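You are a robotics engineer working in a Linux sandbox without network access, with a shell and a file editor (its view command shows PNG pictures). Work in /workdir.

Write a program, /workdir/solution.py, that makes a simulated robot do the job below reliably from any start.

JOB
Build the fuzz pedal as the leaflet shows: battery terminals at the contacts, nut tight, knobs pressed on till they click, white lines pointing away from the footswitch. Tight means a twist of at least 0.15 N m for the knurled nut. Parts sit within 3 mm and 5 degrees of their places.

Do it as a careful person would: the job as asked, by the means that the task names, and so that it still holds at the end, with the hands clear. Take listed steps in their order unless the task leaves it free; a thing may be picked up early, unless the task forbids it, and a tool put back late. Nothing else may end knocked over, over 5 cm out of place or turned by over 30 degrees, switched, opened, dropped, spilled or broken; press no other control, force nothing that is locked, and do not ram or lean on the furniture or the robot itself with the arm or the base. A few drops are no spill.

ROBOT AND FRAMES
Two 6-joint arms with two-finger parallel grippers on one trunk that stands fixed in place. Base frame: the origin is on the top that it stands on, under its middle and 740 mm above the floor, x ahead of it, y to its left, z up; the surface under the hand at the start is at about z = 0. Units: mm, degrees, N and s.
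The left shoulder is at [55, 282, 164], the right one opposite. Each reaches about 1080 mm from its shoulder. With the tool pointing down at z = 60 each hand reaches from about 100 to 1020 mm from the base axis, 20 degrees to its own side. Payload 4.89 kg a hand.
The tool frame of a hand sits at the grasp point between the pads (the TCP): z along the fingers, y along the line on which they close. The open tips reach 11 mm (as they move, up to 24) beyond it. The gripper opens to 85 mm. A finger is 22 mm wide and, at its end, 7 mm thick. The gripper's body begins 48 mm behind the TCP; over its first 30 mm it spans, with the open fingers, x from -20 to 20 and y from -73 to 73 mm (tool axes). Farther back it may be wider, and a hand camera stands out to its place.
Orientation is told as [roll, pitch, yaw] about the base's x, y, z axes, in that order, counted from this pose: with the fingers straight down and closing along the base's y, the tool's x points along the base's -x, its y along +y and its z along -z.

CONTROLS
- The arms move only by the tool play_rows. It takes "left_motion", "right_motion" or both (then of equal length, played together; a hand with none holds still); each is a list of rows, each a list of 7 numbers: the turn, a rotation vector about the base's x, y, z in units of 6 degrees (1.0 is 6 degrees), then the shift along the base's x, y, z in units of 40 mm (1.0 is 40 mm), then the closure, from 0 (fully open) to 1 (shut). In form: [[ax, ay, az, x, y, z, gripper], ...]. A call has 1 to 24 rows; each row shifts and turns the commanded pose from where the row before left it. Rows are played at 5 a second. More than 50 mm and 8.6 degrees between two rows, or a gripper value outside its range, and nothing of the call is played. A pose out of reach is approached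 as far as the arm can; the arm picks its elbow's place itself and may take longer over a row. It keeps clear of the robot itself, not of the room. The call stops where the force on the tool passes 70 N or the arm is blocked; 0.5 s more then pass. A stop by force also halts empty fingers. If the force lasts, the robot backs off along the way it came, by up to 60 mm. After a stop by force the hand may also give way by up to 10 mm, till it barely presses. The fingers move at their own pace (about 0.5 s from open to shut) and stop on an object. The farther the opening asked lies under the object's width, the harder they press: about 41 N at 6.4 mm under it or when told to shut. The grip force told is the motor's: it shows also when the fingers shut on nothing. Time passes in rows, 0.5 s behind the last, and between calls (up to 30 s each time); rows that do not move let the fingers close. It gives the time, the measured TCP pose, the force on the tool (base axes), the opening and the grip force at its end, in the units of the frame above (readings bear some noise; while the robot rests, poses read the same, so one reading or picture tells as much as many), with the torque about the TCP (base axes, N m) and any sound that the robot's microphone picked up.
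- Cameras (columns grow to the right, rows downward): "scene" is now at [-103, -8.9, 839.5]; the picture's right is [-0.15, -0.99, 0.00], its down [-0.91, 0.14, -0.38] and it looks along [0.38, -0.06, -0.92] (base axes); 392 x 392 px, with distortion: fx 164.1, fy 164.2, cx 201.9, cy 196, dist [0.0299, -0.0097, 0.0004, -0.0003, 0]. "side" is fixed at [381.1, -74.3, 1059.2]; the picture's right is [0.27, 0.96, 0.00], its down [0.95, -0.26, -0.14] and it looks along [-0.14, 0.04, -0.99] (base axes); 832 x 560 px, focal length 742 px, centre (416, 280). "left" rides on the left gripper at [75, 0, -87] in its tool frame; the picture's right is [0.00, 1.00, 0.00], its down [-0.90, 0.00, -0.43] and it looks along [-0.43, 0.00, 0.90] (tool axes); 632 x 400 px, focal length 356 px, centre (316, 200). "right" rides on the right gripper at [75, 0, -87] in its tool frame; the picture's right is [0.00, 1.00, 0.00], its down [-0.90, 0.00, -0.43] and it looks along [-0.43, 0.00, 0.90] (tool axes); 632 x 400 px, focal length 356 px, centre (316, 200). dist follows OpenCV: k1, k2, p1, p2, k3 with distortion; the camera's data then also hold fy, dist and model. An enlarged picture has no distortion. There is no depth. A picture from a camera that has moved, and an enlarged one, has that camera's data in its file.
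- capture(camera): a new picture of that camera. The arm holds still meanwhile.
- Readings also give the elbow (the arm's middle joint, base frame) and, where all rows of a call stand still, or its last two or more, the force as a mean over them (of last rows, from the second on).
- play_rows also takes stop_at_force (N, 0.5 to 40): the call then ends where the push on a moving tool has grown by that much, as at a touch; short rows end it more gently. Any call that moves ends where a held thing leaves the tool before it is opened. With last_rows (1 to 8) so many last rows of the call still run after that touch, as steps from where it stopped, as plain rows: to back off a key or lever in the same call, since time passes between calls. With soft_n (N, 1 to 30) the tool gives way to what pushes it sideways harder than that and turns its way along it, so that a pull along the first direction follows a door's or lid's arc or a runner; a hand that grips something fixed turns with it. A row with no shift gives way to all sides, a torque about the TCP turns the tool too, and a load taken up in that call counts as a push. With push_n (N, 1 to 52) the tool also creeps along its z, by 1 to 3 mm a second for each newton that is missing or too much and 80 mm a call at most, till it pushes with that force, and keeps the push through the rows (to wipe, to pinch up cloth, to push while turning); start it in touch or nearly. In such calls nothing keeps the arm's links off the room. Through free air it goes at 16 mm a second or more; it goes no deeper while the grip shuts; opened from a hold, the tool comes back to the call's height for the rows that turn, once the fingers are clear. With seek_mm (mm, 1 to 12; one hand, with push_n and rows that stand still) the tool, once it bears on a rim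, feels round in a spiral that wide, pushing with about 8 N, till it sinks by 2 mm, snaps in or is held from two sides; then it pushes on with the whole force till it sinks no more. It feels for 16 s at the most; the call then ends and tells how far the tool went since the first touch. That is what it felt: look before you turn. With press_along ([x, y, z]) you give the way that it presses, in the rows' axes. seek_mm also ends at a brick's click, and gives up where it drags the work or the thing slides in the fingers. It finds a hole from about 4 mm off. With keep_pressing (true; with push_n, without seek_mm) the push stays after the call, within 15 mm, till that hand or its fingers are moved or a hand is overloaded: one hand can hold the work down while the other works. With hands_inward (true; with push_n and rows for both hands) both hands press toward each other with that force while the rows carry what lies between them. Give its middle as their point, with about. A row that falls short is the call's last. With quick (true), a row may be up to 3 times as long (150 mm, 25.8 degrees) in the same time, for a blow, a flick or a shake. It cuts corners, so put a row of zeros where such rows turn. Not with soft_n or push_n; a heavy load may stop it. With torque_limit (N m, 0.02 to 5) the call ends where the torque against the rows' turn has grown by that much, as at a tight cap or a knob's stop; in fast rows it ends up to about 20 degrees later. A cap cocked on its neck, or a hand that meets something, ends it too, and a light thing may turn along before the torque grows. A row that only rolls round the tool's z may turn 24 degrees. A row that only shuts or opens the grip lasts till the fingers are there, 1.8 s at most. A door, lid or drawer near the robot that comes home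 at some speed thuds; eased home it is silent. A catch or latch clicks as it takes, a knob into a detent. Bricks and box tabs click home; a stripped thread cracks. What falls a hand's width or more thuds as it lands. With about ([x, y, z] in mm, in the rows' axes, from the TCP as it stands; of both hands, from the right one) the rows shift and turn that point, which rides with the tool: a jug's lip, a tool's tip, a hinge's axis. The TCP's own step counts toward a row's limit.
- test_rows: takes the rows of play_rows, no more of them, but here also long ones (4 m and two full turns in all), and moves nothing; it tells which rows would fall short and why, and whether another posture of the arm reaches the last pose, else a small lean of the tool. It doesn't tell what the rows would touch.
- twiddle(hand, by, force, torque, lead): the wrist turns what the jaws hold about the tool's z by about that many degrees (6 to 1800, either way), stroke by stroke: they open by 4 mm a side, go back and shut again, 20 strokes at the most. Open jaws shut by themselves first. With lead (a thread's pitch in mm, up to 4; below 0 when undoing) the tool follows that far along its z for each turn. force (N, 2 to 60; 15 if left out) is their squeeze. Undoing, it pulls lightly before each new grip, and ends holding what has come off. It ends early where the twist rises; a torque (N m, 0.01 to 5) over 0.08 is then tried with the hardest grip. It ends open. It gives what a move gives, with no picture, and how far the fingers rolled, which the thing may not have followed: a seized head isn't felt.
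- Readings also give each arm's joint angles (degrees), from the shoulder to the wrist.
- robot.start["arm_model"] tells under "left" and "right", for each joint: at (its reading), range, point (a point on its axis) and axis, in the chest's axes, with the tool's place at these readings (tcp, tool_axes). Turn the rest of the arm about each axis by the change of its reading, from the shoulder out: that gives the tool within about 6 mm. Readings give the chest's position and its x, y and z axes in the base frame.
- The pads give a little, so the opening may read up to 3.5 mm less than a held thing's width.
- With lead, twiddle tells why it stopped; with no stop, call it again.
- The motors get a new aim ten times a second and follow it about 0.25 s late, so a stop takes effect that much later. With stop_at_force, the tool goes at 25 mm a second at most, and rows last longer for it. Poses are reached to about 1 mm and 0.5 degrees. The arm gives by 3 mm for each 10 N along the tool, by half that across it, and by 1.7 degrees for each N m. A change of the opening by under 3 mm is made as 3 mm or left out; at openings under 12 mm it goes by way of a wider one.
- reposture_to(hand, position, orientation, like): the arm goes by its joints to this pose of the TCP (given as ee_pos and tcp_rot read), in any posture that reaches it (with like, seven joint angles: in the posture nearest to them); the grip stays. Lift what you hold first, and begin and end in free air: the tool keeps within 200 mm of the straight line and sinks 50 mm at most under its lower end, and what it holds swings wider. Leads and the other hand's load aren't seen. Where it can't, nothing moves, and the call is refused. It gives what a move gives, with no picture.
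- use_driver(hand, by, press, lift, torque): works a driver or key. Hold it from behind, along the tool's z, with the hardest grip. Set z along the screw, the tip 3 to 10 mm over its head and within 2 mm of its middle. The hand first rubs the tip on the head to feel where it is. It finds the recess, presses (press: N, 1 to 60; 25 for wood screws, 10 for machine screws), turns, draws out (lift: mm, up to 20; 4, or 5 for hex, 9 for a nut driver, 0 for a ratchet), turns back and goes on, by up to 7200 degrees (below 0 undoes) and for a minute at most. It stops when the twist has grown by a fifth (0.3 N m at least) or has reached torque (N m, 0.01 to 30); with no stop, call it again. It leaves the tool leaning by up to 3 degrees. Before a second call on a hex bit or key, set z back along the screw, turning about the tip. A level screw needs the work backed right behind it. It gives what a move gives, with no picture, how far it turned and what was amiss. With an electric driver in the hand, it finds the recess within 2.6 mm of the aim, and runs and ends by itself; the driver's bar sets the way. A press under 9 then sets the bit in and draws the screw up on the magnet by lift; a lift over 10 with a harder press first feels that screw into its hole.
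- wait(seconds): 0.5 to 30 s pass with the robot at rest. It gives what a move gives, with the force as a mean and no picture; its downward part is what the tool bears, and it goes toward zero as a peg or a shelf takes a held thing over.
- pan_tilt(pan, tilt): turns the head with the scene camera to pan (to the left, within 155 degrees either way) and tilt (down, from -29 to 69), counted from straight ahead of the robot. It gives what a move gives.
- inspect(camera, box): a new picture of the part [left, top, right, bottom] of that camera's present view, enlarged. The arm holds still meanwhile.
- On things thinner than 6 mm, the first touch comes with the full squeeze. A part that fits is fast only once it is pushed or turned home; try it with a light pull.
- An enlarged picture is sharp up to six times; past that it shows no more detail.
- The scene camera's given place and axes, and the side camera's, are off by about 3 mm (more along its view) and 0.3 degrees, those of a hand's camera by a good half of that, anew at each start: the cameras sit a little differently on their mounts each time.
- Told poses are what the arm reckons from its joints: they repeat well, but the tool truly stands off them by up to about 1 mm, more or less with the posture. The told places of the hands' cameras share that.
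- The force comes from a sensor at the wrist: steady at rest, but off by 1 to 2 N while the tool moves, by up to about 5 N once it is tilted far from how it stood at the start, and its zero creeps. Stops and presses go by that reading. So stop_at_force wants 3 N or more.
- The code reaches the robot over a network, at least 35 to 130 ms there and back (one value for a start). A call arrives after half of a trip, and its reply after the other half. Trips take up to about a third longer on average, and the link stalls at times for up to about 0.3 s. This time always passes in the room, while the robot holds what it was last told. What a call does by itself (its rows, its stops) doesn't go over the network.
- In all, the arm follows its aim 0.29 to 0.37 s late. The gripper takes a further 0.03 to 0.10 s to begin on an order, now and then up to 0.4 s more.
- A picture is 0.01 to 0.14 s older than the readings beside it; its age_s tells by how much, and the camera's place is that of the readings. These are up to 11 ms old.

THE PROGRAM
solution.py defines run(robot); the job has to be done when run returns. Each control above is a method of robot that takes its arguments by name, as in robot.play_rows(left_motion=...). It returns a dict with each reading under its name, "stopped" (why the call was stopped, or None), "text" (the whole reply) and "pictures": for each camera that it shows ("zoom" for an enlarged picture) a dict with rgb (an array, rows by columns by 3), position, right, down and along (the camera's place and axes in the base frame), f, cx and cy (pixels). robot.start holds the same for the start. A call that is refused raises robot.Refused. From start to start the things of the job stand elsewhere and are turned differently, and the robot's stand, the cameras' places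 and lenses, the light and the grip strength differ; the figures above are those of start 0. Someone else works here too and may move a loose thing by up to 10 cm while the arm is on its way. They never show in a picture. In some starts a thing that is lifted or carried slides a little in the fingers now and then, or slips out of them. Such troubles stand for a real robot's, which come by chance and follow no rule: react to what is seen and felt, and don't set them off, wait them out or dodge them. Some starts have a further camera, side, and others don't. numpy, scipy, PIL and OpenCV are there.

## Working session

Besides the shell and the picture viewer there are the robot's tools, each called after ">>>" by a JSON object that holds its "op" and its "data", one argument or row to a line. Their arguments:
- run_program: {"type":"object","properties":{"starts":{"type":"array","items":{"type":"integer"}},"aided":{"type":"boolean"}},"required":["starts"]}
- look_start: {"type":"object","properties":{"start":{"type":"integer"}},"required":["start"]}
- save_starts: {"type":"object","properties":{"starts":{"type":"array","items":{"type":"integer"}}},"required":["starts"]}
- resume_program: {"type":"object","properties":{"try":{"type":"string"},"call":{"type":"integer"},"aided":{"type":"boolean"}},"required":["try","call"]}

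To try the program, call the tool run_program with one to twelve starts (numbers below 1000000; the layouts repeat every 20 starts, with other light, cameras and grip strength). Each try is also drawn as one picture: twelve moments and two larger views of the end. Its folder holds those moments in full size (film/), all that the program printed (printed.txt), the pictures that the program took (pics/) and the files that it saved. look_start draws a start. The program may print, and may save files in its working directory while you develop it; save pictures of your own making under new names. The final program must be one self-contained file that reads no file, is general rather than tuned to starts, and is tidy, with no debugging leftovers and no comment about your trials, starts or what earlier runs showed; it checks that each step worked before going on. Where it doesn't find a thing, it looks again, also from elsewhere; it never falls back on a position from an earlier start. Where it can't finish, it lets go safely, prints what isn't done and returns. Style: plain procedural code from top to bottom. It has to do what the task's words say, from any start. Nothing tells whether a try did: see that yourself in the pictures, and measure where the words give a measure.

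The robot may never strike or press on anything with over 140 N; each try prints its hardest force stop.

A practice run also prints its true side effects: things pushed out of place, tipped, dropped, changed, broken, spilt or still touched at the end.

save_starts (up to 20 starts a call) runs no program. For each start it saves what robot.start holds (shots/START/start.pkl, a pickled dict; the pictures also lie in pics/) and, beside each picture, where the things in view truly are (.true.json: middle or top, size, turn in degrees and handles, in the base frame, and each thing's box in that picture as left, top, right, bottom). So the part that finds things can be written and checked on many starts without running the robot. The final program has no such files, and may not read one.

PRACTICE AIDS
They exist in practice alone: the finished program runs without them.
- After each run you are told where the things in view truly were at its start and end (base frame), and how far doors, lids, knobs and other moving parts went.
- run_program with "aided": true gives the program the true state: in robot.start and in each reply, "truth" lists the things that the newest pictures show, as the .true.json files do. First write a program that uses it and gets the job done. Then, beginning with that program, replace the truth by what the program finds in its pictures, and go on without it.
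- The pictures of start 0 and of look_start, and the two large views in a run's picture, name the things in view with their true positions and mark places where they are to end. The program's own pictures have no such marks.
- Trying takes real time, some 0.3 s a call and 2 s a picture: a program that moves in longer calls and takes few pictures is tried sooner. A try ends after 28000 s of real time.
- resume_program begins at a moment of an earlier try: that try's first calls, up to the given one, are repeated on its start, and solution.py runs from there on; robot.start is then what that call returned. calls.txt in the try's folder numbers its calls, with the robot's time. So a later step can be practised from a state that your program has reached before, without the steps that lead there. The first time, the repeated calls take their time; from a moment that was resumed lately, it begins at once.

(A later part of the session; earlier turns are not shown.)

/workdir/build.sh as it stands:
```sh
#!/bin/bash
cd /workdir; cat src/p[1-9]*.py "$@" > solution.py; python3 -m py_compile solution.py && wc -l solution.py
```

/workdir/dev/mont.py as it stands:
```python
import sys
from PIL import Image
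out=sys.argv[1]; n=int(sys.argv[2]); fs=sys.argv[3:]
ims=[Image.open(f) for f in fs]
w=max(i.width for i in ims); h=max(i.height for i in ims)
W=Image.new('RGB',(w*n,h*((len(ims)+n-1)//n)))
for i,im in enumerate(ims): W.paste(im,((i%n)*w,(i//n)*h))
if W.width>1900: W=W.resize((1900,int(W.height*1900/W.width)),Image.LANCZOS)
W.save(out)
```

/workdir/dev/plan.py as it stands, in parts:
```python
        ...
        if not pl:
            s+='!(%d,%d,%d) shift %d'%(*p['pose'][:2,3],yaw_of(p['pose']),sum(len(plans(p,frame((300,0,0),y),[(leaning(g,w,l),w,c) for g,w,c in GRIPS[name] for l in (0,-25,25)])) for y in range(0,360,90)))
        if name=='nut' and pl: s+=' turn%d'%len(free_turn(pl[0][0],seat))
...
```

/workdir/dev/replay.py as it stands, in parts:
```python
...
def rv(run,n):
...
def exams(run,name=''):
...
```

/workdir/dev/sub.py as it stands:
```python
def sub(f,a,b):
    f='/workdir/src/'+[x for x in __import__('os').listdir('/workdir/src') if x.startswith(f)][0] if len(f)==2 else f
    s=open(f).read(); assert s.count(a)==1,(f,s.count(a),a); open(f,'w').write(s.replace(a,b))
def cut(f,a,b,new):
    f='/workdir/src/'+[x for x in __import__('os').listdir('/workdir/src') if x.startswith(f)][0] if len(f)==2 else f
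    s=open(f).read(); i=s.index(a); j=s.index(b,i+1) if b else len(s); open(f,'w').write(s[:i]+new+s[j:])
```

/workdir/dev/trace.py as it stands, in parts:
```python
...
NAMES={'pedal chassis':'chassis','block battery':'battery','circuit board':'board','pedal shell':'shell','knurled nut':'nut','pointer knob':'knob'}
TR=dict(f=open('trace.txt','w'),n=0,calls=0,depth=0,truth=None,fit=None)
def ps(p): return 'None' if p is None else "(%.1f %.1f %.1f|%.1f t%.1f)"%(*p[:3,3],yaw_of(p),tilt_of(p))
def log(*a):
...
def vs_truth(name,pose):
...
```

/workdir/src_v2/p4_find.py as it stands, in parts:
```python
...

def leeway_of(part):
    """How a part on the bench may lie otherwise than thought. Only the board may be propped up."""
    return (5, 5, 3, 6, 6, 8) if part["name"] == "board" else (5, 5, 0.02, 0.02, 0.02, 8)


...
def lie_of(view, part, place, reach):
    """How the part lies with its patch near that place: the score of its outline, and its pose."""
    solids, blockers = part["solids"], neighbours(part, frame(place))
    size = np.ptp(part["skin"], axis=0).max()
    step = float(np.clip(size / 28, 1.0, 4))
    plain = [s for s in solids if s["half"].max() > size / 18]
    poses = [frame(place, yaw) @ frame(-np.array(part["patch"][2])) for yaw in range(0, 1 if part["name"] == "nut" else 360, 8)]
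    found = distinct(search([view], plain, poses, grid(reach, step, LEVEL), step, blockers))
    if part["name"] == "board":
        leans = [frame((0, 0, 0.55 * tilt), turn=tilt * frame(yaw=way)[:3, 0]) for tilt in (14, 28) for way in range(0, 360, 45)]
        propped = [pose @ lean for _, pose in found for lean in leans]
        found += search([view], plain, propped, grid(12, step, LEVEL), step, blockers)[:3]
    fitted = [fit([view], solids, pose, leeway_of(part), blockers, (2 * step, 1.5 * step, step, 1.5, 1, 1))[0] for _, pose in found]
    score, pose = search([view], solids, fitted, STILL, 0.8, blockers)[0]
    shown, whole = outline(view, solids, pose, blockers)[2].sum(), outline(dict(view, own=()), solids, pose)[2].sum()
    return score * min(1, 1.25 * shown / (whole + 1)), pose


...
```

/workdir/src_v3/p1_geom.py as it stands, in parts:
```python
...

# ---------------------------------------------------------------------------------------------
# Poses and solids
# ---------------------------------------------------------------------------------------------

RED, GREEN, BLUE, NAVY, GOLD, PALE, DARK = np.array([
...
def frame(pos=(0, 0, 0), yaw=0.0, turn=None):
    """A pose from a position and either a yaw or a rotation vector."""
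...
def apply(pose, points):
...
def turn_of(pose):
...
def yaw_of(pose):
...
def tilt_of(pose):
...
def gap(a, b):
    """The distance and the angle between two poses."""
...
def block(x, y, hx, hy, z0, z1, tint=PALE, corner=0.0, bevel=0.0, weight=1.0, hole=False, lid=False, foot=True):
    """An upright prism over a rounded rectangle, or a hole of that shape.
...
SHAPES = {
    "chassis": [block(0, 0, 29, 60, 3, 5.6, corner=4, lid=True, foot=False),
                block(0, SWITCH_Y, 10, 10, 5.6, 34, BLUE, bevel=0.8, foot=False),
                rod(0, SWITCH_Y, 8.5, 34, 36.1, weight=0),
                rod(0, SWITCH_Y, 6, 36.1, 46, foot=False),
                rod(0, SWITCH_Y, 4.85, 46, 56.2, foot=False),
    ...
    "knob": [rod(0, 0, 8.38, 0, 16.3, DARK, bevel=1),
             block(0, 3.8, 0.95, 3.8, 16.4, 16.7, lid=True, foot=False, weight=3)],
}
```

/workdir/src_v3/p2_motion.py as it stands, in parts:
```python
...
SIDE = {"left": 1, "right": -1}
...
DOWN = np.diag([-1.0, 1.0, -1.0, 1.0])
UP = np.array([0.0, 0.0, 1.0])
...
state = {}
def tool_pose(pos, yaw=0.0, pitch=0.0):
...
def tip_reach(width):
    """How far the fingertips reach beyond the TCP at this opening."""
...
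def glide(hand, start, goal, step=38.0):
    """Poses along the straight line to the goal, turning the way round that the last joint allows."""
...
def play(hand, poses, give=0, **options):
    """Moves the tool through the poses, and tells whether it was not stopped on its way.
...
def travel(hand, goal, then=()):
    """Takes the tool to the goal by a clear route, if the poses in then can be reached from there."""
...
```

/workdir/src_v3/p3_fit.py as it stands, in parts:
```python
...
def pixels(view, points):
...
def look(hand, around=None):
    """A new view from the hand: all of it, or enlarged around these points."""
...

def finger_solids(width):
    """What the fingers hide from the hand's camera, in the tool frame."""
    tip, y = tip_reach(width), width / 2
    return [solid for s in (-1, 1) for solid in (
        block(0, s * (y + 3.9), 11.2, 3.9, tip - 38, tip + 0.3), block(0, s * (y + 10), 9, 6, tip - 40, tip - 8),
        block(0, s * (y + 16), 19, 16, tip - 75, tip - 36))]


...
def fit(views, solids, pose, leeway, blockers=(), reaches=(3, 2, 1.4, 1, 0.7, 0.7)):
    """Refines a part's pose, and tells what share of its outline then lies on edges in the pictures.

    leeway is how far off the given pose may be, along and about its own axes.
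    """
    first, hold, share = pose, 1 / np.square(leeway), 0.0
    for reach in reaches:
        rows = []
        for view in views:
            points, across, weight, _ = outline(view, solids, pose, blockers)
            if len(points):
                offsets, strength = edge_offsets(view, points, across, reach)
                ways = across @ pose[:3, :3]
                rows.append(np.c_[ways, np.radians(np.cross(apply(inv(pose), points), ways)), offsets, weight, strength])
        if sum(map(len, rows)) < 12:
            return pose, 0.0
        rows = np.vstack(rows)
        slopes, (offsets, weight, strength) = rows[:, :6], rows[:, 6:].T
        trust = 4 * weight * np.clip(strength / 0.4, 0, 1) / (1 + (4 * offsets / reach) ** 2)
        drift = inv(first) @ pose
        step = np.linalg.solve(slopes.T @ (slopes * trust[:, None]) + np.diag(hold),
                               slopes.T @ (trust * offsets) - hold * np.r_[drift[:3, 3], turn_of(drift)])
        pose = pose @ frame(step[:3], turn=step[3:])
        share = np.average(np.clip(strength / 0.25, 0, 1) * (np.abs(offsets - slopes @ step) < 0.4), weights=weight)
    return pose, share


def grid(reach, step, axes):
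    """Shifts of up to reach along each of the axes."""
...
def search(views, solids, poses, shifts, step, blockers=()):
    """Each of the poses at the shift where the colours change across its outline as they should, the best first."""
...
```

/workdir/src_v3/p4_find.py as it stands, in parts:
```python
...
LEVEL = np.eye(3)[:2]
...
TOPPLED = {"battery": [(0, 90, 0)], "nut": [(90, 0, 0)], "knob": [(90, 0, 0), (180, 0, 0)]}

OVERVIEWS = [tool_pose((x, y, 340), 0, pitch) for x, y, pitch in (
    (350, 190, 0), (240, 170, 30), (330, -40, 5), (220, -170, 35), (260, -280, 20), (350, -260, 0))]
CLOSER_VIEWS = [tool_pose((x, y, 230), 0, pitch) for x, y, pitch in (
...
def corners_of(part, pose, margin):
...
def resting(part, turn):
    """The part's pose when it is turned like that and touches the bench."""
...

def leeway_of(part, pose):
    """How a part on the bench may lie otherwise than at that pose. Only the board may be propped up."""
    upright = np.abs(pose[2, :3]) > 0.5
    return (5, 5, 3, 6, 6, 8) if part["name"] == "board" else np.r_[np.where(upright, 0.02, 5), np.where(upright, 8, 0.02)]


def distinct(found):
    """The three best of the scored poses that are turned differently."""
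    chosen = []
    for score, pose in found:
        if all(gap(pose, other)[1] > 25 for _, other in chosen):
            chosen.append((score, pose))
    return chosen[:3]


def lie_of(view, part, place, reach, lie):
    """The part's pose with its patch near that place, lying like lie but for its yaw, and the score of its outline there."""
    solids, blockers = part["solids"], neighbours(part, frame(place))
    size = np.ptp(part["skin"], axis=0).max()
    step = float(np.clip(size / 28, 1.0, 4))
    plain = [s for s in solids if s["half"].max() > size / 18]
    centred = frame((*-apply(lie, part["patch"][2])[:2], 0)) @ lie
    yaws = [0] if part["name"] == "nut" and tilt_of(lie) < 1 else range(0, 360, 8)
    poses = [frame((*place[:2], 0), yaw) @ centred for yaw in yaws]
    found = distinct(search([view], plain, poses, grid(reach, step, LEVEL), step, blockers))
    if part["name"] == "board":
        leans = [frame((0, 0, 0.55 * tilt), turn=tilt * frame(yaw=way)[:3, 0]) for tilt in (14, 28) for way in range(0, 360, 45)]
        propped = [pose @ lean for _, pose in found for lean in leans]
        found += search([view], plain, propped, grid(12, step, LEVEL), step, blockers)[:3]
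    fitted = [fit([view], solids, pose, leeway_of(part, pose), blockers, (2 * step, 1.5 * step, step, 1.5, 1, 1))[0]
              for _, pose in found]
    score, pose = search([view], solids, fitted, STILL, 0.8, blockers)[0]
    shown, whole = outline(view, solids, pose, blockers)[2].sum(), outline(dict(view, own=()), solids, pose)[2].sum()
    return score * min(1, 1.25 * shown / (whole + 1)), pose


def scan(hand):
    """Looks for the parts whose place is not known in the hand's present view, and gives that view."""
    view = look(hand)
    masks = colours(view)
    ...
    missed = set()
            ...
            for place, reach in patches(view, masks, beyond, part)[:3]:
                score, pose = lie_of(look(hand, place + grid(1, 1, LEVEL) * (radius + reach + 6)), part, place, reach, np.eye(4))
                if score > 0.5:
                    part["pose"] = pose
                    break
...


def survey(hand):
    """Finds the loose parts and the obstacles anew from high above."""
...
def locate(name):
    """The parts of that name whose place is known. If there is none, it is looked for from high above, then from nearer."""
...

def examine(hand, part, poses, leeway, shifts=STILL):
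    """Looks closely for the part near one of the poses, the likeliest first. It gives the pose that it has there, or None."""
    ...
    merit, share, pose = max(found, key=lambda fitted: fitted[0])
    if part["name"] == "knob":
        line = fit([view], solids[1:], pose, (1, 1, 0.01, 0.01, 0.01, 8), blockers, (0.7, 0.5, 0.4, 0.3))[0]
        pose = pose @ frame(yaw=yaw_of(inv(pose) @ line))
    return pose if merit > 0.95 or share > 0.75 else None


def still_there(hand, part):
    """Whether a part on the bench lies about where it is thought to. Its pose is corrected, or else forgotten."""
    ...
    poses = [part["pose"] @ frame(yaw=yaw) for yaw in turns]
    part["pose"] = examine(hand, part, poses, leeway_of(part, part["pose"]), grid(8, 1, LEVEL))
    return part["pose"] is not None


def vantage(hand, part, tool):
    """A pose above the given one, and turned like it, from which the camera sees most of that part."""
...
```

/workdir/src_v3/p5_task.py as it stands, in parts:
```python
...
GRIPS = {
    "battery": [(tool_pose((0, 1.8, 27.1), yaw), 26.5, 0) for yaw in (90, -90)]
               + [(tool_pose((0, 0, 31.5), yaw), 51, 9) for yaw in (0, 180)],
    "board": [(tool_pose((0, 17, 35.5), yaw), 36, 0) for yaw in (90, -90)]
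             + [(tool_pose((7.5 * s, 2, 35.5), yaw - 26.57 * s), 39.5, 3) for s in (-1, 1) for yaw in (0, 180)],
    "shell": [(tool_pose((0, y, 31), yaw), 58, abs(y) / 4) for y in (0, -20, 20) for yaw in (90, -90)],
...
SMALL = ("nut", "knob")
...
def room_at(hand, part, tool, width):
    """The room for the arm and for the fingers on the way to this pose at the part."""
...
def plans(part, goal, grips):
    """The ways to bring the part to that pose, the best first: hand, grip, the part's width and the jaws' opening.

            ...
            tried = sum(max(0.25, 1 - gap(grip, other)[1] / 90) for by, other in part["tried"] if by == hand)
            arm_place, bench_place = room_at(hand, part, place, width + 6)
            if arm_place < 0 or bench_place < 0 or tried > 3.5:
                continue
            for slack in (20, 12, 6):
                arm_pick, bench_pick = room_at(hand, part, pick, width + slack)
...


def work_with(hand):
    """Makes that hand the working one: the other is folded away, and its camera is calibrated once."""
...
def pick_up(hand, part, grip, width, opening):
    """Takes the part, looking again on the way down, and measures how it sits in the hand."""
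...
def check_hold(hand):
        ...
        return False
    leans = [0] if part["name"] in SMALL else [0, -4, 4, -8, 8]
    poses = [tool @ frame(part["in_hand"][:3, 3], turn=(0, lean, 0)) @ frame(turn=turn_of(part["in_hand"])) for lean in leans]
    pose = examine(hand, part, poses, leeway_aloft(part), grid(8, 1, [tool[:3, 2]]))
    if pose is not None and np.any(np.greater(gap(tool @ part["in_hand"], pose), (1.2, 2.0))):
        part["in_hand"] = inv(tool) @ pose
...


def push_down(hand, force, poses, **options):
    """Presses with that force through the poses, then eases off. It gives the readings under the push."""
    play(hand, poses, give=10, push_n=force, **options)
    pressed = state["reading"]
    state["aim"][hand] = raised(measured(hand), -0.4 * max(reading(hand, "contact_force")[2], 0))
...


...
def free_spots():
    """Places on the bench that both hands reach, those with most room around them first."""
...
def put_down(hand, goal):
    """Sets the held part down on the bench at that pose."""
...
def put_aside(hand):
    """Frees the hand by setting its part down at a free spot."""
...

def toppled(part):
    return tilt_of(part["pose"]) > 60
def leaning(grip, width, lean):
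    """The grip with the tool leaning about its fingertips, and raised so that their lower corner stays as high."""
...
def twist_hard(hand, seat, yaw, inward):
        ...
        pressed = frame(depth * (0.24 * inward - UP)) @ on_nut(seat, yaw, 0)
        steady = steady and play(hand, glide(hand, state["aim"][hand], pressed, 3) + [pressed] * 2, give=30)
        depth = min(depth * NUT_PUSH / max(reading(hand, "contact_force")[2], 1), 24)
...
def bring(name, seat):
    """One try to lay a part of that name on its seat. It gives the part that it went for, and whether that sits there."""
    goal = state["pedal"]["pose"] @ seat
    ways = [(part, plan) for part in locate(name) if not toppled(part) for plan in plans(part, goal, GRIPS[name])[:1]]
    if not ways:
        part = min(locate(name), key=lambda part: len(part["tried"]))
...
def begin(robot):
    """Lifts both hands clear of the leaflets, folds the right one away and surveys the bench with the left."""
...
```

```bash
cd /workdir && cat > /tmp/e.py <<'E'
exec(open('dev/sub.py').read())
sub('p1','block(0, 3.8, 0.95, 3.8, 16.4, 16.7,','block(0, 3.8, 1.05, 3.8, 16.4, 16.7,')
sub('p3',"along and about its own axes.","along and about the base's axes.")
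sub('p3','''                ways = across @ pose[:3, :3]
                rows.append(np.c_[ways, np.radians(np.cross(apply(inv(pose), points), ways)), offsets, weight, strength])
''','''                rows.append(np.c_[across, np.radians(np.cross(points - pose[:3, 3], across)), offsets, weight, strength])
''')
sub('p3','''        drift = inv(first) @ pose
        step = np.linalg.solve(slopes.T @ (slopes * trust[:, None]) + np.diag(hold),
                               slopes.T @ (trust * offsets) - hold * np.r_[drift[:3, 3], turn_of(drift)])
        pose = pose @ frame(step[:3], turn=step[3:])
''','''        drift = np.r_[pose[:3, 3] - first[:3, 3], turn_of(pose @ inv(first))]
        step = np.linalg.solve(slopes.T @ (slopes * trust[:, None]) + np.diag(hold), slopes.T @ (trust * offsets) - hold * drift)
        pose = frame(pose[:3, 3] + step[:3], turn=step[3:]) @ frame(turn=turn_of(pose))
''')
sub('p3','''def finger_solids(width):''','''def brightness(view, points):
    """The picture's brightness at a table of points."""
    return cv2.remap(view["tone"].mean(2), pixels(view, points).astype(np.float32), None, cv2.INTER_LINEAR)


def finger_solids(width):''')
cut('p4','def leeway_of(part, pose):','def distinct(','''def toppled(pose):
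    return tilt_of(pose) > 60


def leeway_of(part):
    """How a part on the bench may lie otherwise than thought. Only the board may be propped up."""
    return (5, 5, 3, 6, 6, 8) if part["name"] == "board" else (5, 5, 0.02, 0.02, 0.02, 8)


''')
sub('p4','''    fitted = [fit([view], solids, pose, leeway_of(part, pose), blockers, (2 * step, 1.5 * step, step, 1.5, 1, 1))[0]
              for _, pose in found]
''','''    fitted = [fit([view], solids, pose, leeway_of(part), blockers, (2 * step, 1.5 * step, step, 1.5, 1, 1))[0] for _, pose in found]
''')
sub('p4','''    if part["name"] == "knob":
        line = fit([view], solids[1:], pose, (1, 1, 0.01, 0.01, 0.01, 8), blockers, (0.7, 0.5, 0.4, 0.3))[0]
        pose = pose @ frame(yaw=yaw_of(inv(pose) @ line))
    return pose if merit > 0.95 or share > 0.75 else None
''','''    if part["name"] == "knob" and not toppled(pose):
        pose = along_line(view, along_line(view, pose))
    return pose if merit > 0.95 or share > 0.75 else None
''')
sub('p4','''def examine(hand''','''def along_line(view, pose):
    """A knob's pose turned to the middle of its white line, as found on a row of cuts across that."""
    across, along = np.meshgrid(np.arange(-2.5, 2.51, 0.1), np.arange(1, 6.6, 0.5))
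    tone = brightness(view, apply(pose, np.dstack([across, along, np.full_like(along, 16.6)])))
    white = np.clip((tone - tone.min(1, keepdims=True)) / (np.ptp(tone, axis=1, keepdims=True) + 1e-6), 0.3, 0.7) - 0.299
    return pose @ frame(yaw=-np.degrees(np.polyfit(along[:, 0], (white * across).sum(1) / white.sum(1), 1)[0]))


def examine(hand''')
sub('p4','leeway_of(part, part["pose"])','leeway_of(part)')
sub('p5','leeway_of(part, part["pose"])','leeway_of(part)')
E
python3 /tmp/e.py
cat > /tmp/a.py <<'E'
exec(open('dev/replay.py').read())
from multiprocessing import Pool
def job(a):
    run,n,t=a
    v,e=rv(run,n)
    if e[0]!='lie': return
    _,part,place,reach,bench=e; part['solids']=SHAPES[part['name']]
    state['parts']=[p for p in bench if p is not part]
    t0=time.time()
    out=[lie_of(v,part,place,reach,resting(part,turn)) for turn in [(0,0,0)]+TOPPLED[part['name']]]
    return run,n,part['name'],[round(o[0],2) for o in out],place.round(),round(time.time()-t0,1)
if __name__=='__main__':
    J=[]
    for run in sorted(glob.glob('runs/031*')+glob.glob('runs/028*')):
        for l in open(run+'/trace.txt'):
            m=re.search(r'lie (battery|nut|knob) (\S+) .* v(\d+)',l)
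            if m and (float(m[2])<0.75 or int(m[3])%7==0): J.append((run[5:],int(m[3]),None))
    print(len(J))
    with Pool(2) as p:
        for r in p.imap(job,J):
            if r: print(*r)
E
python3 /tmp/a.py > /tmp/lies.txt; sort -k3,3 -k4,4 /tmp/lies.txt | cut -c5-
```

```text
start45 2 battery [np.float64(0.11), np.float64(0.38)] [327. 153.  14.] 0.2
start53 3 battery [np.float64(0.12), np.float64(0.42)] [272. 221.  14.] 0.3
start52 3 battery [np.float64(0.13), np.float64(0.39)] [310. 274.  14.] 0.2
start52 24 battery [np.float64(0.14), np.float64(0.39)] [311. 274.  14.] 0.2
start53 28 battery [np.float64(0.14), np.float64(0.4)] [272. 220.  14.] 0.3
start46 4 battery [np.float64(0.16), np.float64(0.36)] [381. 182.  14.] 0.3
start59 2 battery [np.float64(0.16), np.float64(0.34)] [340.  84.  14.] 0.2
start47 3 battery [np.float64(0.19), np.float64(0.27)] [339. -19.  14.] 0.2
start48 2 battery [np.float64(0.19), np.float64(0.31)] [327.   4.  14.] 0.2
start48 25 battery [np.float64(0.19), np.float64(0.31)] [326.   4.  14.] 0.3
start49 3 battery [np.float64(0.19), np.float64(0.3)] [510. 233.  14.] 0.2
start55 3 battery [np.float64(0.19), np.float64(0.34)] [293.  22.  14.] 0.2
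start56 2 battery [np.float64(0.19), np.float64(0.3)] [432.  90.  14.] 0.2
start57 35 battery [np.float64(0.19), np.float64(0.21)] [426. 212.  14.] 0.3
start68 2 battery [np.float64(0.19), np.float64(0.3)] [325.   3.  14.] 0.2
start57 42 battery [np.float64(0.2), np.float64(0.36)] [424. 215.  14.] 0.3
start49 24 battery [np.float64(0.21), np.float64(0.26)] [511. 233.  14.] 0.2
start51 4 battery [np.float64(0.21), np.float64(0.37)] [421. 242.  14.] 0.3
start43 9 battery [np.float64(0.22), np.float64(0.48)] [220. 299.  14.] 0.2
start57 3 battery [np.float64(0.22), np.float64(0.38)] [425. 214.  14.] 0.3
start57 52 battery [np.float64(0.26), np.float64(0.23)] [ 209. -431.   14.] 0.3
start57 60 battery [np.float64(0.28), np.float64(0.63)] [ 87. 145.  14.] 0.2
start57 31 battery [np.float64(0.29), np.float64(0.7)] [ 90. 145.  14.] 0.2
start57 51 battery [np.float64(0.31), np.float64(0.69)] [ 90. 145.  14.] 0.2
start57 66 battery [np.float64(0.33), np.float64(0.65)] [ 86. 137.  14.] 0.2
start57 62 battery [np.float64(0.4), np.float64(0.78)] [ 89. 139.  14.] 0.2
start57 38 battery [np.float64(0.47), np.float64(0.79)] [ 86. 137.  14.] 0.3
start57 48 battery [np.float64(0.48), np.float64(0.79)] [ 88. 138.  14.] 0.3
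start46 8 battery [np.float64(0.63), np.float64(0.36)] [174.  84.  14.] 0.2
start52 9 battery [np.float64(0.67), np.float64(0.42)] [252. 291.  14.] 0.2
start54 3 battery [np.float64(0.73), np.float64(0.46)] [284. 173.  14.] 0.2
start45 7 battery [np.float64(0.77), np.float64(0.35)] [169. 199.  14.] 0.2
start44 29 knob [np.float64(0.11), np.float64(0.16), np.float64(0.2)] [406. -36.   9.] 0.4
start44 32 knob [np.float64(0.11), np.float64(0.18), np.float64(0.21)] [406. -36.   9.] 0.4
start45 30 knob [np.float64(0.13), np.float64(0.47), np.float64(0.02)] [255. 135.   9.] 0.5
start56 13 knob [np.float64(0.13), np.float64(0.22), np.float64(0.23)] [ 366. -263.    9.] 0.3
start45 32 knob [np.float64(0.14), np.float64(0.46), np.float64(0.04)] [255. 135.   9.] 0.4
start46 165 knob [np.float64(0.15), np.float64(0.22), np.float64(0.19)] [ -5. -62.   9.] 0.4
start44 35 knob [np.float64(0.17), np.float64(0.17), np.float64(0.2)] [406. -36.   9.] 0.4
start49 33 knob [np.float64(0.17), np.float64(0.21), np.float64(0.22)] [342. -39.   9.] 0.3
start68 12 knob [np.float64(0.18), np.float64(0.31), np.float64(0.27)] [  59. -116.    9.] 0.3
start68 15 knob [np.float64(0.18), np.float64(0.31), np.float64(0.26)] [  59. -116.    9.] 0.3
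start44 31 knob [np.float64(0.19), np.float64(0.34), np.float64(0.23)] [555. 391.   9.] 0.3
start46 10 knob [np.float64(0.19), np.float64(0.23), np.float64(0.18)] [  8. -71.   9.] 0.4
start49 13 knob [np.float64(0.19), np.float64(0.18), np.float64(0.28)] [339. -37.   9.] 0.4
start68 10 knob [np.float64(0.19), np.float64(0.31), np.float64(0.24)] [  59. -116.    9.] 0.3
start44 28 knob [np.float64(0.2), np.float64(0.3), np.float64(0.22)] [555. 391.   9.] 0.3
start44 34 knob [np.float64(0.21), np.float64(0.35), np.float64(0.24)] [555. 391.   9.] 0.3
start48 30 knob [np.float64(0.22), np.float64(0.27), np.float64(0.22)] [  58. -114.    9.] 0.3
start47 18 knob [np.float64(0.23), np.float64(0.33), np.float64(0.11)] [250. -95.   9.] 0.4
start48 32 knob [np.float64(0.23), np.float64(0.29), np.float64(0.24)] [  58. -114.    9.] 0.3
start48 35 knob [np.float64(0.23), np.float64(0.27), np.float64(0.23)] [  58. -114.    9.] 0.3
start59 11 knob [np.float64(0.23), np.float64(0.23), np.float64(0.19)] [227. 295.   9.] 0.3
start44 10 knob [np.float64(0.26), np.float64(0.28), np.float64(0.23)] [276. 530.   9.] 0.5
start46 164 knob [np.float64(0.26), np.float64(0.36), np.float64(0.38)] [ 20. -59.   9.] 0.5
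start48 33 knob [np.float64(0.26), np.float64(0.28), np.float64(0.19)] [175. 294.   9.] 0.3
start55 5 knob [np.float64(0.26), np.float64(0.31), np.float64(0.23)] [ 403. -140.    9.] 0.5
start59 9 knob [np.float64(0.26), np.float64(0.24), np.float64(0.19)] [227. 295.   9.] 0.3
start68 16 knob [np.float64(0.26), np.float64(0.34), np.float64(0.17)] [173. 294.   9.] 0.3
start45 35 knob [np.float64(0.27), np.float64(0.22), np.float64(0.1)] [247. 142.   9.] 0.4
start46 9 knob [np.float64(0.27), np.float64(0.32), np.float64(0.23)] [281. 532.   9.] 0.5
start47 16 knob [np.float64(0.27), np.float64(0.3), np.float64(0.28)] [274. 292.   9.] 0.6
start48 13 knob [np.float64(0.27), np.float64(0.31), np.float64(0.18)] [175. 294.   9.] 0.3
start68 13 knob [np.float64(0.27), np.float64(0.28), np.float64(0.18)] [173. 294.   9.] 0.3
start45 37 knob [np.float64(0.28), np.float64(0.21), np.float64(0.08)] [247. 142.   9.] 0.4
start47 11 knob [np.float64(0.28), np.float64(0.31), np.float64(0.26)] [281. 482.   9.] 0.5
start48 10 knob [np.float64(0.28), np.float64(0.31), np.float64(0.19)] [175. 294.   9.] 0.3
start48 16 knob [np.float64(0.28), np.float64(0.31), np.float64(0.18)] [175. 294.   9.] 0.3
start48 36 knob [np.float64(0.28), np.float64(0.28), np.float64(0.19)] [175. 294.   9.] 0.3
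start49 11 knob [np.float64(0.28), np.float64(0.36), np.float64(0.32)] [250. 391.   9.] 0.4
start51 8 knob [np.float64(0.28), np.float64(0.4), np.float64(0.18)] [306. 128.   9.] 0.5
start54 8 knob [np.float64(0.28), np.float64(0.35), np.float64(0.28)] [211. 344.   9.] 0.4
start55 10 knob [np.float64(0.28), np.float64(0.42), np.float64(0.3)] [210. 343.   9.] 0.5
start68 54 knob [np.float64(0.29), np.float64(0.32), np.float64(0.17)] [173. 295.   9.] 0.3
start50 9 knob [np.float64(0.3), np.float64(0.27), np.float64(0.28)] [  93. -177.    9.] 0.4
start52 34 knob [np.float64(0.3), np.float64(0.33), np.float64(0.24)] [304. 153.   9.] 0.5
start68 5 knob [np.float64(0.3), np.float64(0.3), np.float64(0.25)] [285. 323.   9.] 0.6
start45 9 knob [np.float64(0.31), np.float64(0.37), np.float64(0.33)] [251. 394.   9.] 0.4
start49 30 knob [np.float64(0.31), np.float64(0.36), np.float64(0.28)] [253. 394.   9.] 0.4
start59 13 knob [np.float64(0.32), np.float64(0.42), np.float64(0.21)] [257.  35.   9.] 0.7
start44 9 knob [np.float64(0.33), np.float64(0.44), np.float64(0.24)] [303. 113.   9.] 0.5
start53 30 knob [np.float64(0.34), np.float64(0.4), np.float64(0.33)] [281. 424.   9.] 0.6
start53 5 knob [np.float64(0.35), np.float64(0.38), np.float64(0.33)] [282. 424.   9.] 0.5
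start47 10 knob [np.float64(0.36), np.float64(0.34), np.float64(0.2)] [301.  62.   9.] 0.3
start54 83 knob [np.float64(0.37), np.float64(0.41), np.float64(0.32)] [213.  50.   9.] 0.6
start56 10 knob [np.float64(0.37), np.float64(0.49), np.float64(0.24)] [302. 113.   9.] 0.4
start53 12 knob [np.float64(0.38), np.float64(0.41), np.float64(0.35)] [262. 428.   9.] 0.5
start44 25 knob [np.float64(0.39), np.float64(0.44), np.float64(0.29)] [304. 112.   9.] 0.4
start44 6 knob [np.float64(0.39), np.float64(0.44), np.float64(0.26)] [304. 112.   9.] 0.4
start50 10 knob [np.float64(0.39), np.float64(0.36), np.float64(0.2)] [303.  63.   9.] 0.6
start54 9 knob [np.float64(0.39), np.float64(0.28), np.float64(0.15)] [215.  58.   9.] 0.5
start47 5 knob [np.float64(0.4), np.float64(0.31), np.float64(0.22)] [304.  63.   9.] 0.5
start48 12 knob [np.float64(0.41), np.float64(0.25), np.float64(0.17)] [204.  62.   9.] 0.4
start56 6 knob [np.float64(0.41), np.float64(0.37), np.float64(0.24)] [302. 114.   9.] 0.4
start59 12 knob [np.float64(0.41), np.float64(0.38), np.float64(0.27)] [258.  62.   9.] 0.6
start48 15 knob [np.float64(0.42), np.float64(0.27), np.float64(0.17)] [204.  62.   9.] 0.4
start48 9 knob [np.float64(0.42), np.float64(0.29), np.float64(0.18)] [204.  62.   9.] 0.4
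start50 6 knob [np.float64(0.42), np.float64(0.23), np.float64(0.22)] [305.  64.   9.] 0.7
start68 55 knob [np.float64(0.42), np.float64(0.27), np.float64(0.2)] [204.  63.   9.] 0.4
start52 35 knob [np.float64(0.45), np.float64(0.34), np.float64(0.23)] [304. 127.   9.] 0.6
start68 47 knob [np.float64(0.45), np.float64(0.33), np.float64(0.34)] [ 107. -236.    9.] 0.3
start68 4 knob [np.float64(0.48), np.float64(0.5), np.float64(0.36)] [450. 352.   9.] 0.4
start49 7 knob [np.float64(0.79), np.float64(0.69), np.float64(0.66)] [416. -95.   9.] 0.4
start58 7 knob [np.float64(0.84), np.float64(0.73), np.float64(0.73)] [417. -36.   9.] 0.6
start57 7 knob [np.float64(0.88), np.float64(0.72), np.float64(0.79)] [276. -18.   9.] 0.4
start44 14 knob [np.float64(0.89), np.float64(0.66), np.float64(0.82)] [ 291. -207.    9.] 0.6
start49 91 knob [np.float64(0.89), np.float64(0.64), np.float64(0.81)] [ 257. -221.    9.] 0.6
start52 112 knob [np.float64(0.89), np.float64(0.66), np.float64(0.82)] [ 303. -180.    9.] 0.4
start55 14 knob [np.float64(0.89), np.float64(0.73), np.float64(0.8)] [ 220. -220.    9.] 0.4
start56 14 knob [np.float64(0.89), np.float64(0.68), np.float64(0.82)] [ 472. -270.    9.] 0.3
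start47 14 knob [np.float64(0.9), np.float64(0.86), np.float64(0.84)] [ 267. -222.    9.] 0.4
start54 7 knob [np.float64(0.9), np.float64(0.87), np.float64(0.83)] [108. -53.   9.] 0.4
start49 14 knob [np.float64(0.91), np.float64(0.85), np.float64(0.84)] [ 313. -206.    9.] 0.4
start53 35 knob [np.float64(0.91), np.float64(0.64), np.float64(0.83)] [ 227. -125.    9.] 0.4
start46 168 knob [np.float64(0.92), np.float64(0.73), np.float64(0.86)] [ 364. -311.    9.] 0.4
start48 14 knob [np.float64(0.92), np.float64(0.75), np.float64(0.86)] [ 196. -185.    9.] 0.5
start51 7 knob [np.float64(0.92), np.float64(0.72), np.float64(0.84)] [290. -89.   9.] 0.4
start68 56 knob [np.float64(0.92), np.float64(0.77), np.float64(0.82)] [ 109. -110.    9.] 0.4
start46 14 knob [np.float64(0.93), np.float64(0.68), np.float64(0.82)] [ 442. -209.    9.] 0.5
start68 14 knob [np.float64(0.93), np.float64(0.81), np.float64(0.87)] [ 195. -185.    9.] 0.5
start46 173 nut [np.float64(0.1), np.float64(0.18)] [372.  77.   8.] 0.2
start46 154 nut [np.float64(0.13), np.float64(0.15)] [374.  77.   8.] 0.2
start46 178 nut [np.float64(0.13), np.float64(0.43)] [344.  63.   8.] 0.3
start46 149 nut [np.float64(0.16), np.float64(0.17)] [380.  72.   8.] 0.1
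start46 176 nut [np.float64(0.16), np.float64(0.17)] [380.  71.   8.] 0.2
start46 155 nut [np.float64(0.22), np.float64(0.4)] [257.  52.   8.] 0.2
start46 158 nut [np.float64(0.23), np.float64(0.66)] [254.  49.   8.] 0.2
start46 161 nut [np.float64(0.23), np.float64(0.58)] [253.  46.   8.] 0.2
start46 187 nut [np.float64(0.23), np.float64(0.66)] [251.  43.   8.] 0.2
start46 167 nut [np.float64(0.24), np.float64(0.63)] [254.  50.   8.] 0.2
start46 174 nut [np.float64(0.25), np.float64(0.41)] [256.  52.   8.] 0.2
start57 32 nut [np.float64(0.25), np.float64(0.43)] [ 89. 149.   8.] 0.2
start58 35 nut [np.float64(0.27), np.float64(0.46)] [14. 59.  8.] 0.3
start46 177 nut [np.float64(0.35), np.float64(0.56)] [255.  51.   8.] 0.2
```

```bash
cd /workdir && cat > /tmp/a.py <<'E'
exec(open('dev/replay.py').read())
MARKS = {"battery": grid(9, 0.5, LEVEL) + (0, -7, 17.2), "knob": grid(4.5, 0.3, LEVEL) + (0, 0, 16.6)}
for name in MARKS:
  for run in sorted(glob.glob('runs/031*')+glob.glob('runs/028*')):
    run=run[5:]; rows=[]
    fails={int(m[1]) for l in open('runs/%s/trace.txt'%run) for m in [re.search(r'FAIL v(\d+)',l)] if m}
    for n,kind,p,t in exams(run,name):
        if kind!='exam' or n in fails: continue
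        v,e=rv(run,n); pose=frame(p[:3],p[3])
        tone=brightness(v,apply(pose,MARKS[name][None]))
        rows.append((np.percentile(tone,96)/np.median(tone),np.percentile(tone,96)-np.median(tone)))
    rows=np.array(rows)
    if len(rows): print(name,run,np.sort(rows[:,0]).round(2)[[0,1,2,len(rows)//2,-1]],np.sort(rows[:,1]).round(1)[[0,1,2,-1]]) if '52' not in run or name=='knob' else print(name,run,rows[:,0].round(2))
E
python3 /tmp/a.py
```

```text
battery 028_start43 [1.56 1.74 1.94 2.   2.11] [3.5 5.3 5.6 6.5]
battery 028_start44 [1.91 1.92 1.93 1.94 2.04] [4.4 4.7 5.  7.3]
battery 028_start45 [1.61 1.68 1.88 2.06 2.33] [4.9 5.5 5.9 7.2]
battery 028_start46 [2.07 2.09 2.18 2.2  2.36] [5.1 5.9 6.2 7.2]
battery 028_start47 [1.91 1.98 2.   2.13 2.23] [5.9 6.  6.  7.8]
battery 028_start48 [2.12 2.12 2.12 2.13 2.37] [4.9 5.2 5.8 6.9]
battery 031_start49 [1.73 1.8  1.94 1.95 2.1 ] [4.2 4.3 5.2 6.4]
battery 031_start50 [1.98 2.04 2.05 2.11 2.22] [5.  5.3 5.5 7.1]
battery 031_start51 [1.71 1.91 1.99 2.02 2.26] [5.4 5.7 5.9 8. ]
battery 031_start52 [1.72 1.8  1.81 1.04 1.1  1.12 1.16 1.22 1.03]
battery 031_start53 [1.35 1.39 1.48 1.61 2.37] [3.8 4.  4.7 7.1]
battery 031_start54 [1.94 2.12 2.12 2.15 2.32] [4.7 5.7 5.7 6.6]
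battery 031_start55 [1.9  1.9  1.92 2.   2.35] [4.2 5.4 6.5 7.5]
battery 031_start56 [1.49 1.51 1.52 1.9  2.36] [4.5 5.1 5.1 6.3]
battery 031_start57 [2.03 2.31 2.44 2.31 2.44] [4.5 5.1 7.6 7.6]
battery 031_start58 [1.85 1.98 2.03 2.03 2.15] [4.9 5.  5.5 6.5]
battery 031_start59 [1.92 2.01 2.03 2.04 2.04] [4.8 5.  5.4 7.1]
battery 031_start68 [2.07 2.07 2.11 2.14 2.32] [5.1 5.2 6.  7.2]
knob 028_start43 [1.7  1.72 2.68 3.56 3.84] [ 4.7  5.2  5.2 10.9]
knob 028_start44 [2.15 2.42 2.52 3.2  3.95] [ 3.   3.9  4.5 10.5]
knob 028_start45 [2.28 2.34 2.4  3.07 3.85] [ 3.7  3.9  4.5 10.7]
knob 028_start47 [2.36 2.46 2.5  3.04 3.7 ] [ 4.5  4.7  4.8 11. ]
knob 031_start49 [2.26 2.31 2.39 3.58 4.01] [ 3.9  4.   4.1 10.2]
knob 031_start50 [2.31 2.33 2.33 3.22 3.96] [ 3.3  3.4  3.4 10.4]
knob 031_start51 [1.73 1.78 1.8  2.92 3.89] [ 4.5  5.5  6.  10.9]
knob 031_start52 [2.2  2.22 2.29 3.27 3.73] [ 3.5  3.6  3.9 11.2]
knob 031_start53 [2.17 2.18 2.23 3.33 3.79] [ 3.3  3.3  3.4 10.4]
knob 031_start54 [1.6  1.61 1.94 3.07 3.95] [ 2.5  2.6  5.1 10.5]
knob 031_start55 [2.01 2.03 2.09 2.68 3.79] [ 3.6  3.8  3.8 11.3]
knob 031_start58 [2.31 2.31 2.31 2.97 3.68] [3.4 3.5 3.8 9. ]
knob 031_start59 [2.19 2.24 2.27 3.25 3.96] [ 3.1  3.2  3.5 10.5]
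knob 031_start68 [2.2  2.25 2.27 3.59 3.85] [ 3.3  3.3  3.4 10.4]
```

```bash
cd /workdir && cat > /tmp/a.py <<'E'
exec(open('dev/replay.py').read())
MARKS = {"battery": (0, -7, 17.2), "knob": (0, 0, 16.6)}
for name in MARKS:
  A=[];B=[]
  for run in sorted(glob.glob('runs/031*')+glob.glob('runs/028*')):
    run=run[5:]; rows=[]
    fails={int(m[1]) for l in open('runs/%s/trace.txt'%run) for m in [re.search(r'FAIL v(\d+)',l)] if m}
    for n,kind,p,t in exams(run,name):
        if kind!='exam' or n in fails: continue
        v,e=rv(run,n); pose=frame(p[:3],p[3])
        tone=brightness(v,apply(pose,(grid(4,1,LEVEL)+MARKS[name]).reshape(9,9,3)))
        s=np.percentile(norm(np.gradient(tone),axis=0),93)
        (B if '52' in run and name=='battery' and n>25 else A).append((round(float(s),2),run[-2:],n))
  print(name,sorted(A)[:8],sorted(B))
E
python3 /tmp/a.py; python3 dev/mont.py /tmp/m.png 3 runs/031_start53/v0{20,21,22,45}.jpg runs/028_start46/v1{58,67}.jpg
```

```text
battery [(3.11, '53', 46), (3.18, '43', 21), (3.21, '52', 19), (3.21, '53', 45), (3.22, '49', 39), (3.53, '52', 18), (3.6, '55', 26), (3.72, '45', 21)] [(0.1, '52', 47), (0.14, '52', 39), (0.17, '52', 40), (0.19, '52', 41), (0.26, '52', 43), (0.26, '52', 44)]
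knob [(1.56, '44', 118), (1.62, '59', 74), (1.69, '50', 71), (1.71, '50', 90), (1.73, '68', 91), (1.74, '53', 94), (1.74, '68', 90), (1.75, '54', 71)] []
```

View /tmp/m.png

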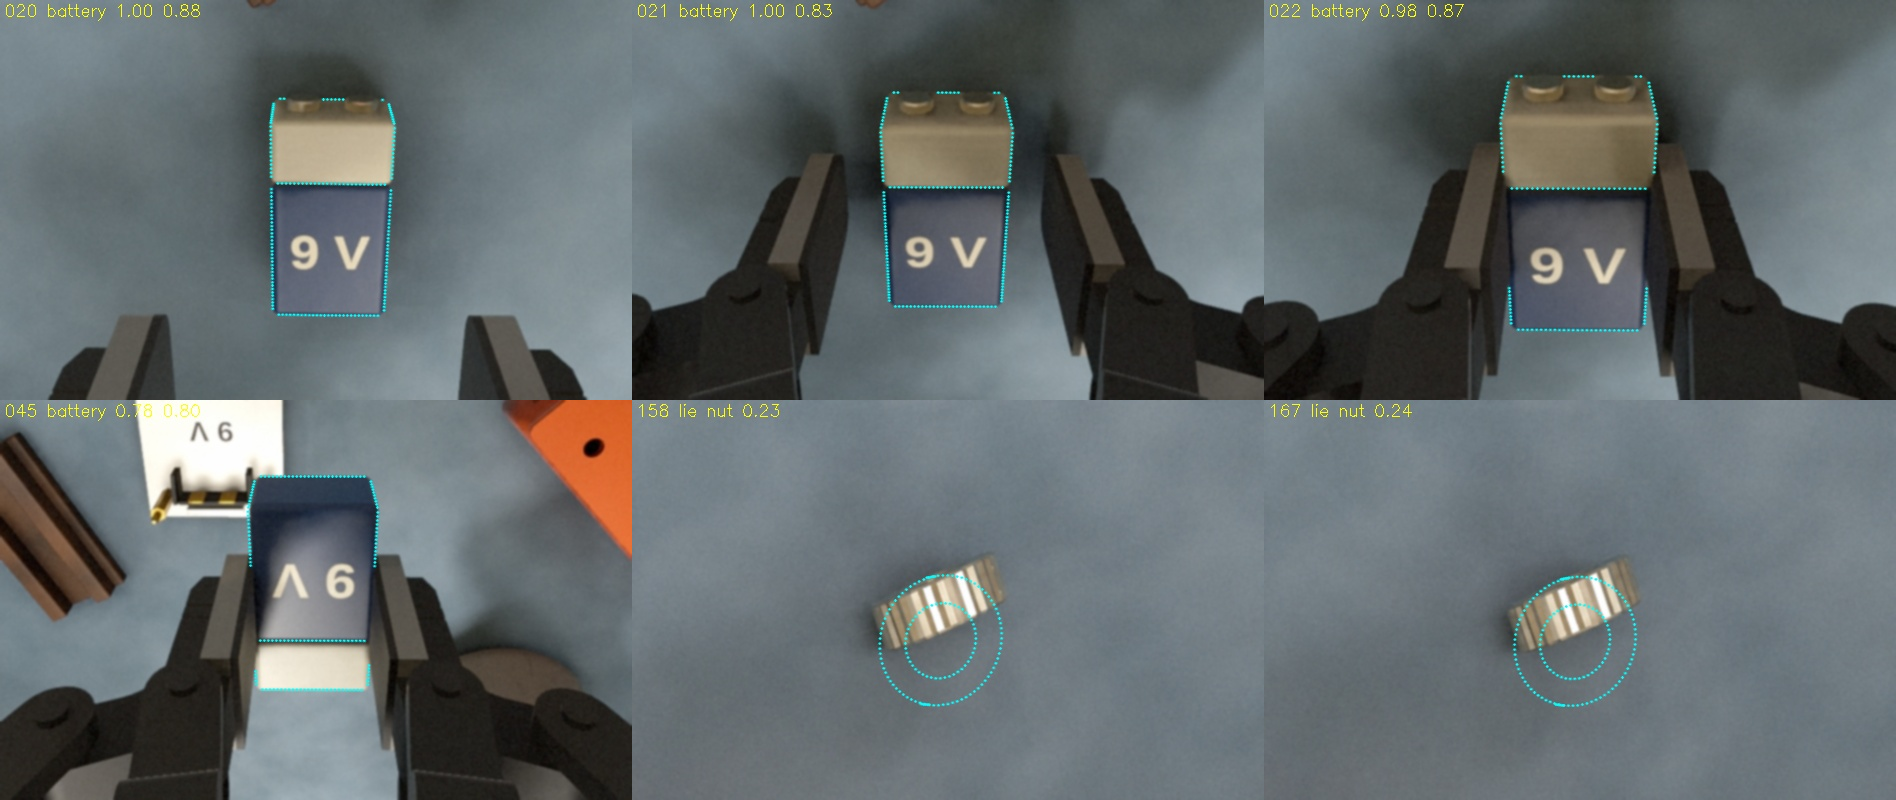

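```bash
cd /workdir && cat > /tmp/e.py <<'E'
exec(open('dev/sub.py').read())
sub('p4','''
OVERVIEWS = [''','''
# Where a part bears a bright mark, which tells its top from its underside.
MARKS = {"battery": (0, -7, 17.2), "knob": (0, 0, 16.6)}

OVERVIEWS = [''')
sub('p4','''                score, pose = lie_of(look(hand, place + grid(1, 1, LEVEL) * (radius + reach + 6)), part, place, reach, np.eye(4))
                if score > 0.5:
''','''                close = look(hand, place + grid(1, 1, LEVEL) * (radius + reach + 6))
                lies = [np.eye(4), *[resting(part, turn) for turn in TOPPLED.get(part["name"], ())]]
                found = [lie_of(close, part, place, reach, lie) for lie in lies]
                score, pose = max(((score - 0.06 * toppled(pose), pose) for score, pose in found), key=lambda lie: lie[0])
                if score > 0.5:
''')
cut('p4','def still_there(hand, part):','def vantage(','''def right_way_up(hand, part):
    """The part's pose, turned over if the face that the camera sees shows that its mark is on the other side."""
    view, mark = look(hand, corners_of(part, part["pose"], 4)), MARKS[part["name"]]
    over = frame((0, 0, mark[2]), turn=(0, 180, 0))
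    for pose in (part["pose"], part["pose"] @ over):
        sight = apply(inv(pose), view["camera"][:3, 3]) - mark
        if sight[2] > 0.25 * norm(sight):
            tone = brightness(view, apply(pose, (grid(4, 1, LEVEL) + mark).reshape(9, 9, 3)))
            return pose if np.percentile(norm(np.gradient(tone), axis=0), 93) > 0.9 else pose @ over
    return part["pose"]


def still_there(hand, part):
    """Whether a part on the bench lies about where it is thought to. Its pose is corrected, or else forgotten."""
    if toppled(part["pose"]):
        rolls = range(0, 360, 15) if part["name"] == "knob" else [0]
        poses = [frame(part["pose"][:3, 3], yaw) @ frame(turn=turn_of(part["pose"])) @ frame(yaw=roll)
                 for yaw in (0, -10, 10) for roll in rolls]
    else:
        poses = [part["pose"] @ frame(yaw=yaw) for yaw in {"knob": range(0, 360, 8), "nut": [0]}.get(part["name"], [0, -5, 5, 180])]
    part["pose"] = examine(hand, part, poses, leeway_of(part), grid(8, 1, LEVEL))
    if part["pose"] is not None and part["name"] in MARKS:
        part["pose"] = right_way_up(hand, part)
    return part["pose"] is not None


''')
sub('p5','''            arm_place, bench_place = room_at(hand, part, place, width + 6)
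            if arm_place < 0 or bench_place < 0 or tried > 3.5:
                continue
''','''            if tried > 3.5 or tilt_of(place @ DOWN) > 50:
                continue
            arm_place, bench_place = room_at(hand, part, place, width + 6)
            if arm_place < 0 or bench_place < 0:
                continue
''')
sub('p5','''    leans = [0] if part["name"] in SMALL else [0, -4, 4, -8, 8]
    poses = [tool @ frame(part["in_hand"][:3, 3], turn=(0, lean, 0)) @ frame(turn=turn_of(part["in_hand"])) for lean in leans]
''','''    if part["name"] in SMALL:
        poses = [tool @ part["in_hand"] @ frame(yaw=yaw) for yaw in (range(0, 360, 8) if part["name"] == "knob" else [0])]
    else:
        poses = [tool @ frame(part["in_hand"][:3, 3], turn=(0, lean, 0)) @ frame(turn=turn_of(part["in_hand"]))
                 for lean in (0, -4, 4, -8, 8)]
''')
sub('p5','''np.any(np.greater(gap(tool @ part["in_hand"], pose), (1.2, 2.0))):''','''np.any(np.greater(gap(tool @ part["in_hand"], pose), (1.2, 1.5))):''')
sub('p5','''    play(hand, poses, give=10, push_n=force, **options)
''','''    play(hand, poses, give=10, push_n=force, press_along=[0, 0, -1], **options)
''')
cut('p5','def toppled(part):','''

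# ---------------------------------------------------------------------------------------------
# The pedal''','''def leaning(grips):
    """The grips, also with the tool leaning about its fingertips and raised so that their lower corner stays as high."""
    found = []
    for grip, width, worse in grips:
        tips = frame((0, 0, tip_reach(width)))
        found += [(grip @ tips @ frame((0, 0, -11 * abs(np.sin(np.radians(lean)))), turn=(0, lean, 0)) @ inv(tips), width, worse)
                  for lean in (0, -13, 13, -25, 25)]
    return found


def righting(part):
    """For a part that has fallen over: the grips across it, and how it may lie once it is turned up about their line.

    It is turned far enough to fall the rest of the way. One that lies upside down comes to lie on its side.
    """
    pose = part["pose"]
    points = apply(pose, part["skin"])
    middle = (points.min(0) + points.max(0)) / 2
    axis, turns = (np.cross(pose[:3, 2], UP), [70]) if tilt_of(pose) < 135 else (pose[:3, 1], [70, -70])
    width, yaw = np.ptp(points @ axis), np.degrees(np.arctan2(-axis[0], axis[1]))
    grips = [(inv(pose) @ tool_pose((*middle[:2], 2 + tip_reach(width)), yaw + half), width, half / 30) for half in (0, 180)]
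    return grips, [resting(part, turn_of(frame(turn=turn * axis) @ pose)) for turn in turns]


def shift_part(part, yaw):
    """Brings a part to a free spot, turned as near to that yaw as a hand can. One that has fallen over is turned up."""
    grips, lies = GRIPS[part["name"]], [np.eye(4)]
    if toppled(part["pose"]):
        grips, lies = righting(part)
        lies.append(resting(part, turn_of(part["pose"])))
    goals = [frame(spot, yaw + turn) @ lie for lie in lies for spot in free_spots() for turn in (0, 45, -45, 90, -90, 135, -135, 180)]
    for goal in goals:
        for hand, *grip in plans(part, goal, leaning(grips))[:1]:
            if work_with(hand) and pick_up(hand, part, *grip):
                put_down(hand, goal)
                put_aside(hand)
                part["tried"].clear()
            return
''')
sub('p5','''    goal = state["pedal"]["pose"] @ seat
    ways = [(part, plan) for part in locate(name) if not toppled(part) for plan in plans(part, goal, GRIPS[name])[:1]]
''','''    goal, grips = state["pedal"]["pose"] @ seat, GRIPS[name]
    if all(min(room_at(hand, None, goal @ grip, width + 6)) < 0 for hand in SIDE for grip, width, _ in grips):
        grips = leaning(grips)
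    ways = [(part, plan) for part in locate(name) if not toppled(part["pose"]) for plan in plans(part, goal, grips)[:1]]
''')
sub('p5','glide(hand, state["aim"][hand], pressed, 3) + [pressed] * 2','glide(hand, state["aim"][hand], pressed, 2) + [pressed] * 2')
E
python3 /tmp/e.py; sed -i "s/\[(leaning(g,w,l),w,c) for g,w,c in GRIPS\[name\] for l in (0,-25,25)\]/leaning(GRIPS[name])/" dev/plan.py; ./build.sh
```

```text
1418 solution.py
```

```bash
cd /workdir && cat > dev/x5.py <<'E'


def truth_now(name):
    return [(q['centre'],q['yaw'],q['tilt']) for q in TR['truth'] or [] if NAMES.get(q['name'])==name]
def topple(part):
    """dev: turn a part away from upright by one step"""
    for _ in range(4):
        if part['pose'] is None: survey(state['hand'])
        if part['pose'] is None: return False
        pose=part['pose']; points=apply(pose,part['skin']); middle=(points.min(0)+points.max(0))/2
        axis,turns=(pose[:3,1],[70,-70]) if tilt_of(pose)<45 else (np.cross(pose[:3,2],UP),[-70])
        width,yaw=np.ptp(points@axis),np.degrees(np.arctan2(-axis[0],axis[1]))
        grips=[(inv(pose)@tool_pose((*middle[:2],2+tip_reach(width)),yaw+half),width,0) for half in (0,180)]
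        lies=[resting(part,turn_of(frame(turn=t*axis)@pose)) for t in turns]
        for goal in [frame(s,t)@l for s in free_spots() for l in lies for t in range(0,360,45)]:
            pl=plans(part,goal,leaning(grips))[:1]
            if pl: break
        hand,*grip=pl[0]
        if work_with(hand) and pick_up(hand,part,*grip):
            put_down(hand,goal); part['tried'].clear(); return True
def recover(part):
    n=0
    for n in range(7):
        if part['pose'] is None: survey(state['hand'])
        if part['pose'] is None: print('lost',part['name']); return
        if toppled(part['pose']): shift_part(part,0); continue
        hand=state['hand']
        if travel(hand,vantage(hand,part,tool_pose((0,0,100),0))) and still_there(hand,part) and not toppled(part['pose']): break
    print('recovered',part['name'],n,ps(part['pose']),vs_truth(part['name'],part['pose']))
def run(robot):
    begin(robot)
    for name,times in (('battery',1),('nut',1),('knob',1),('knob',2),('battery',2)):
        part=locate(name)[0]; log('#### topple',name,times)
        for _ in range(times): topple(part)
        log('#### recover'); recover(part)
    print('calls',TR['calls'])
E
./build.sh dev/trace.py dev/x5.py
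```

```text
1531 solution.py
```

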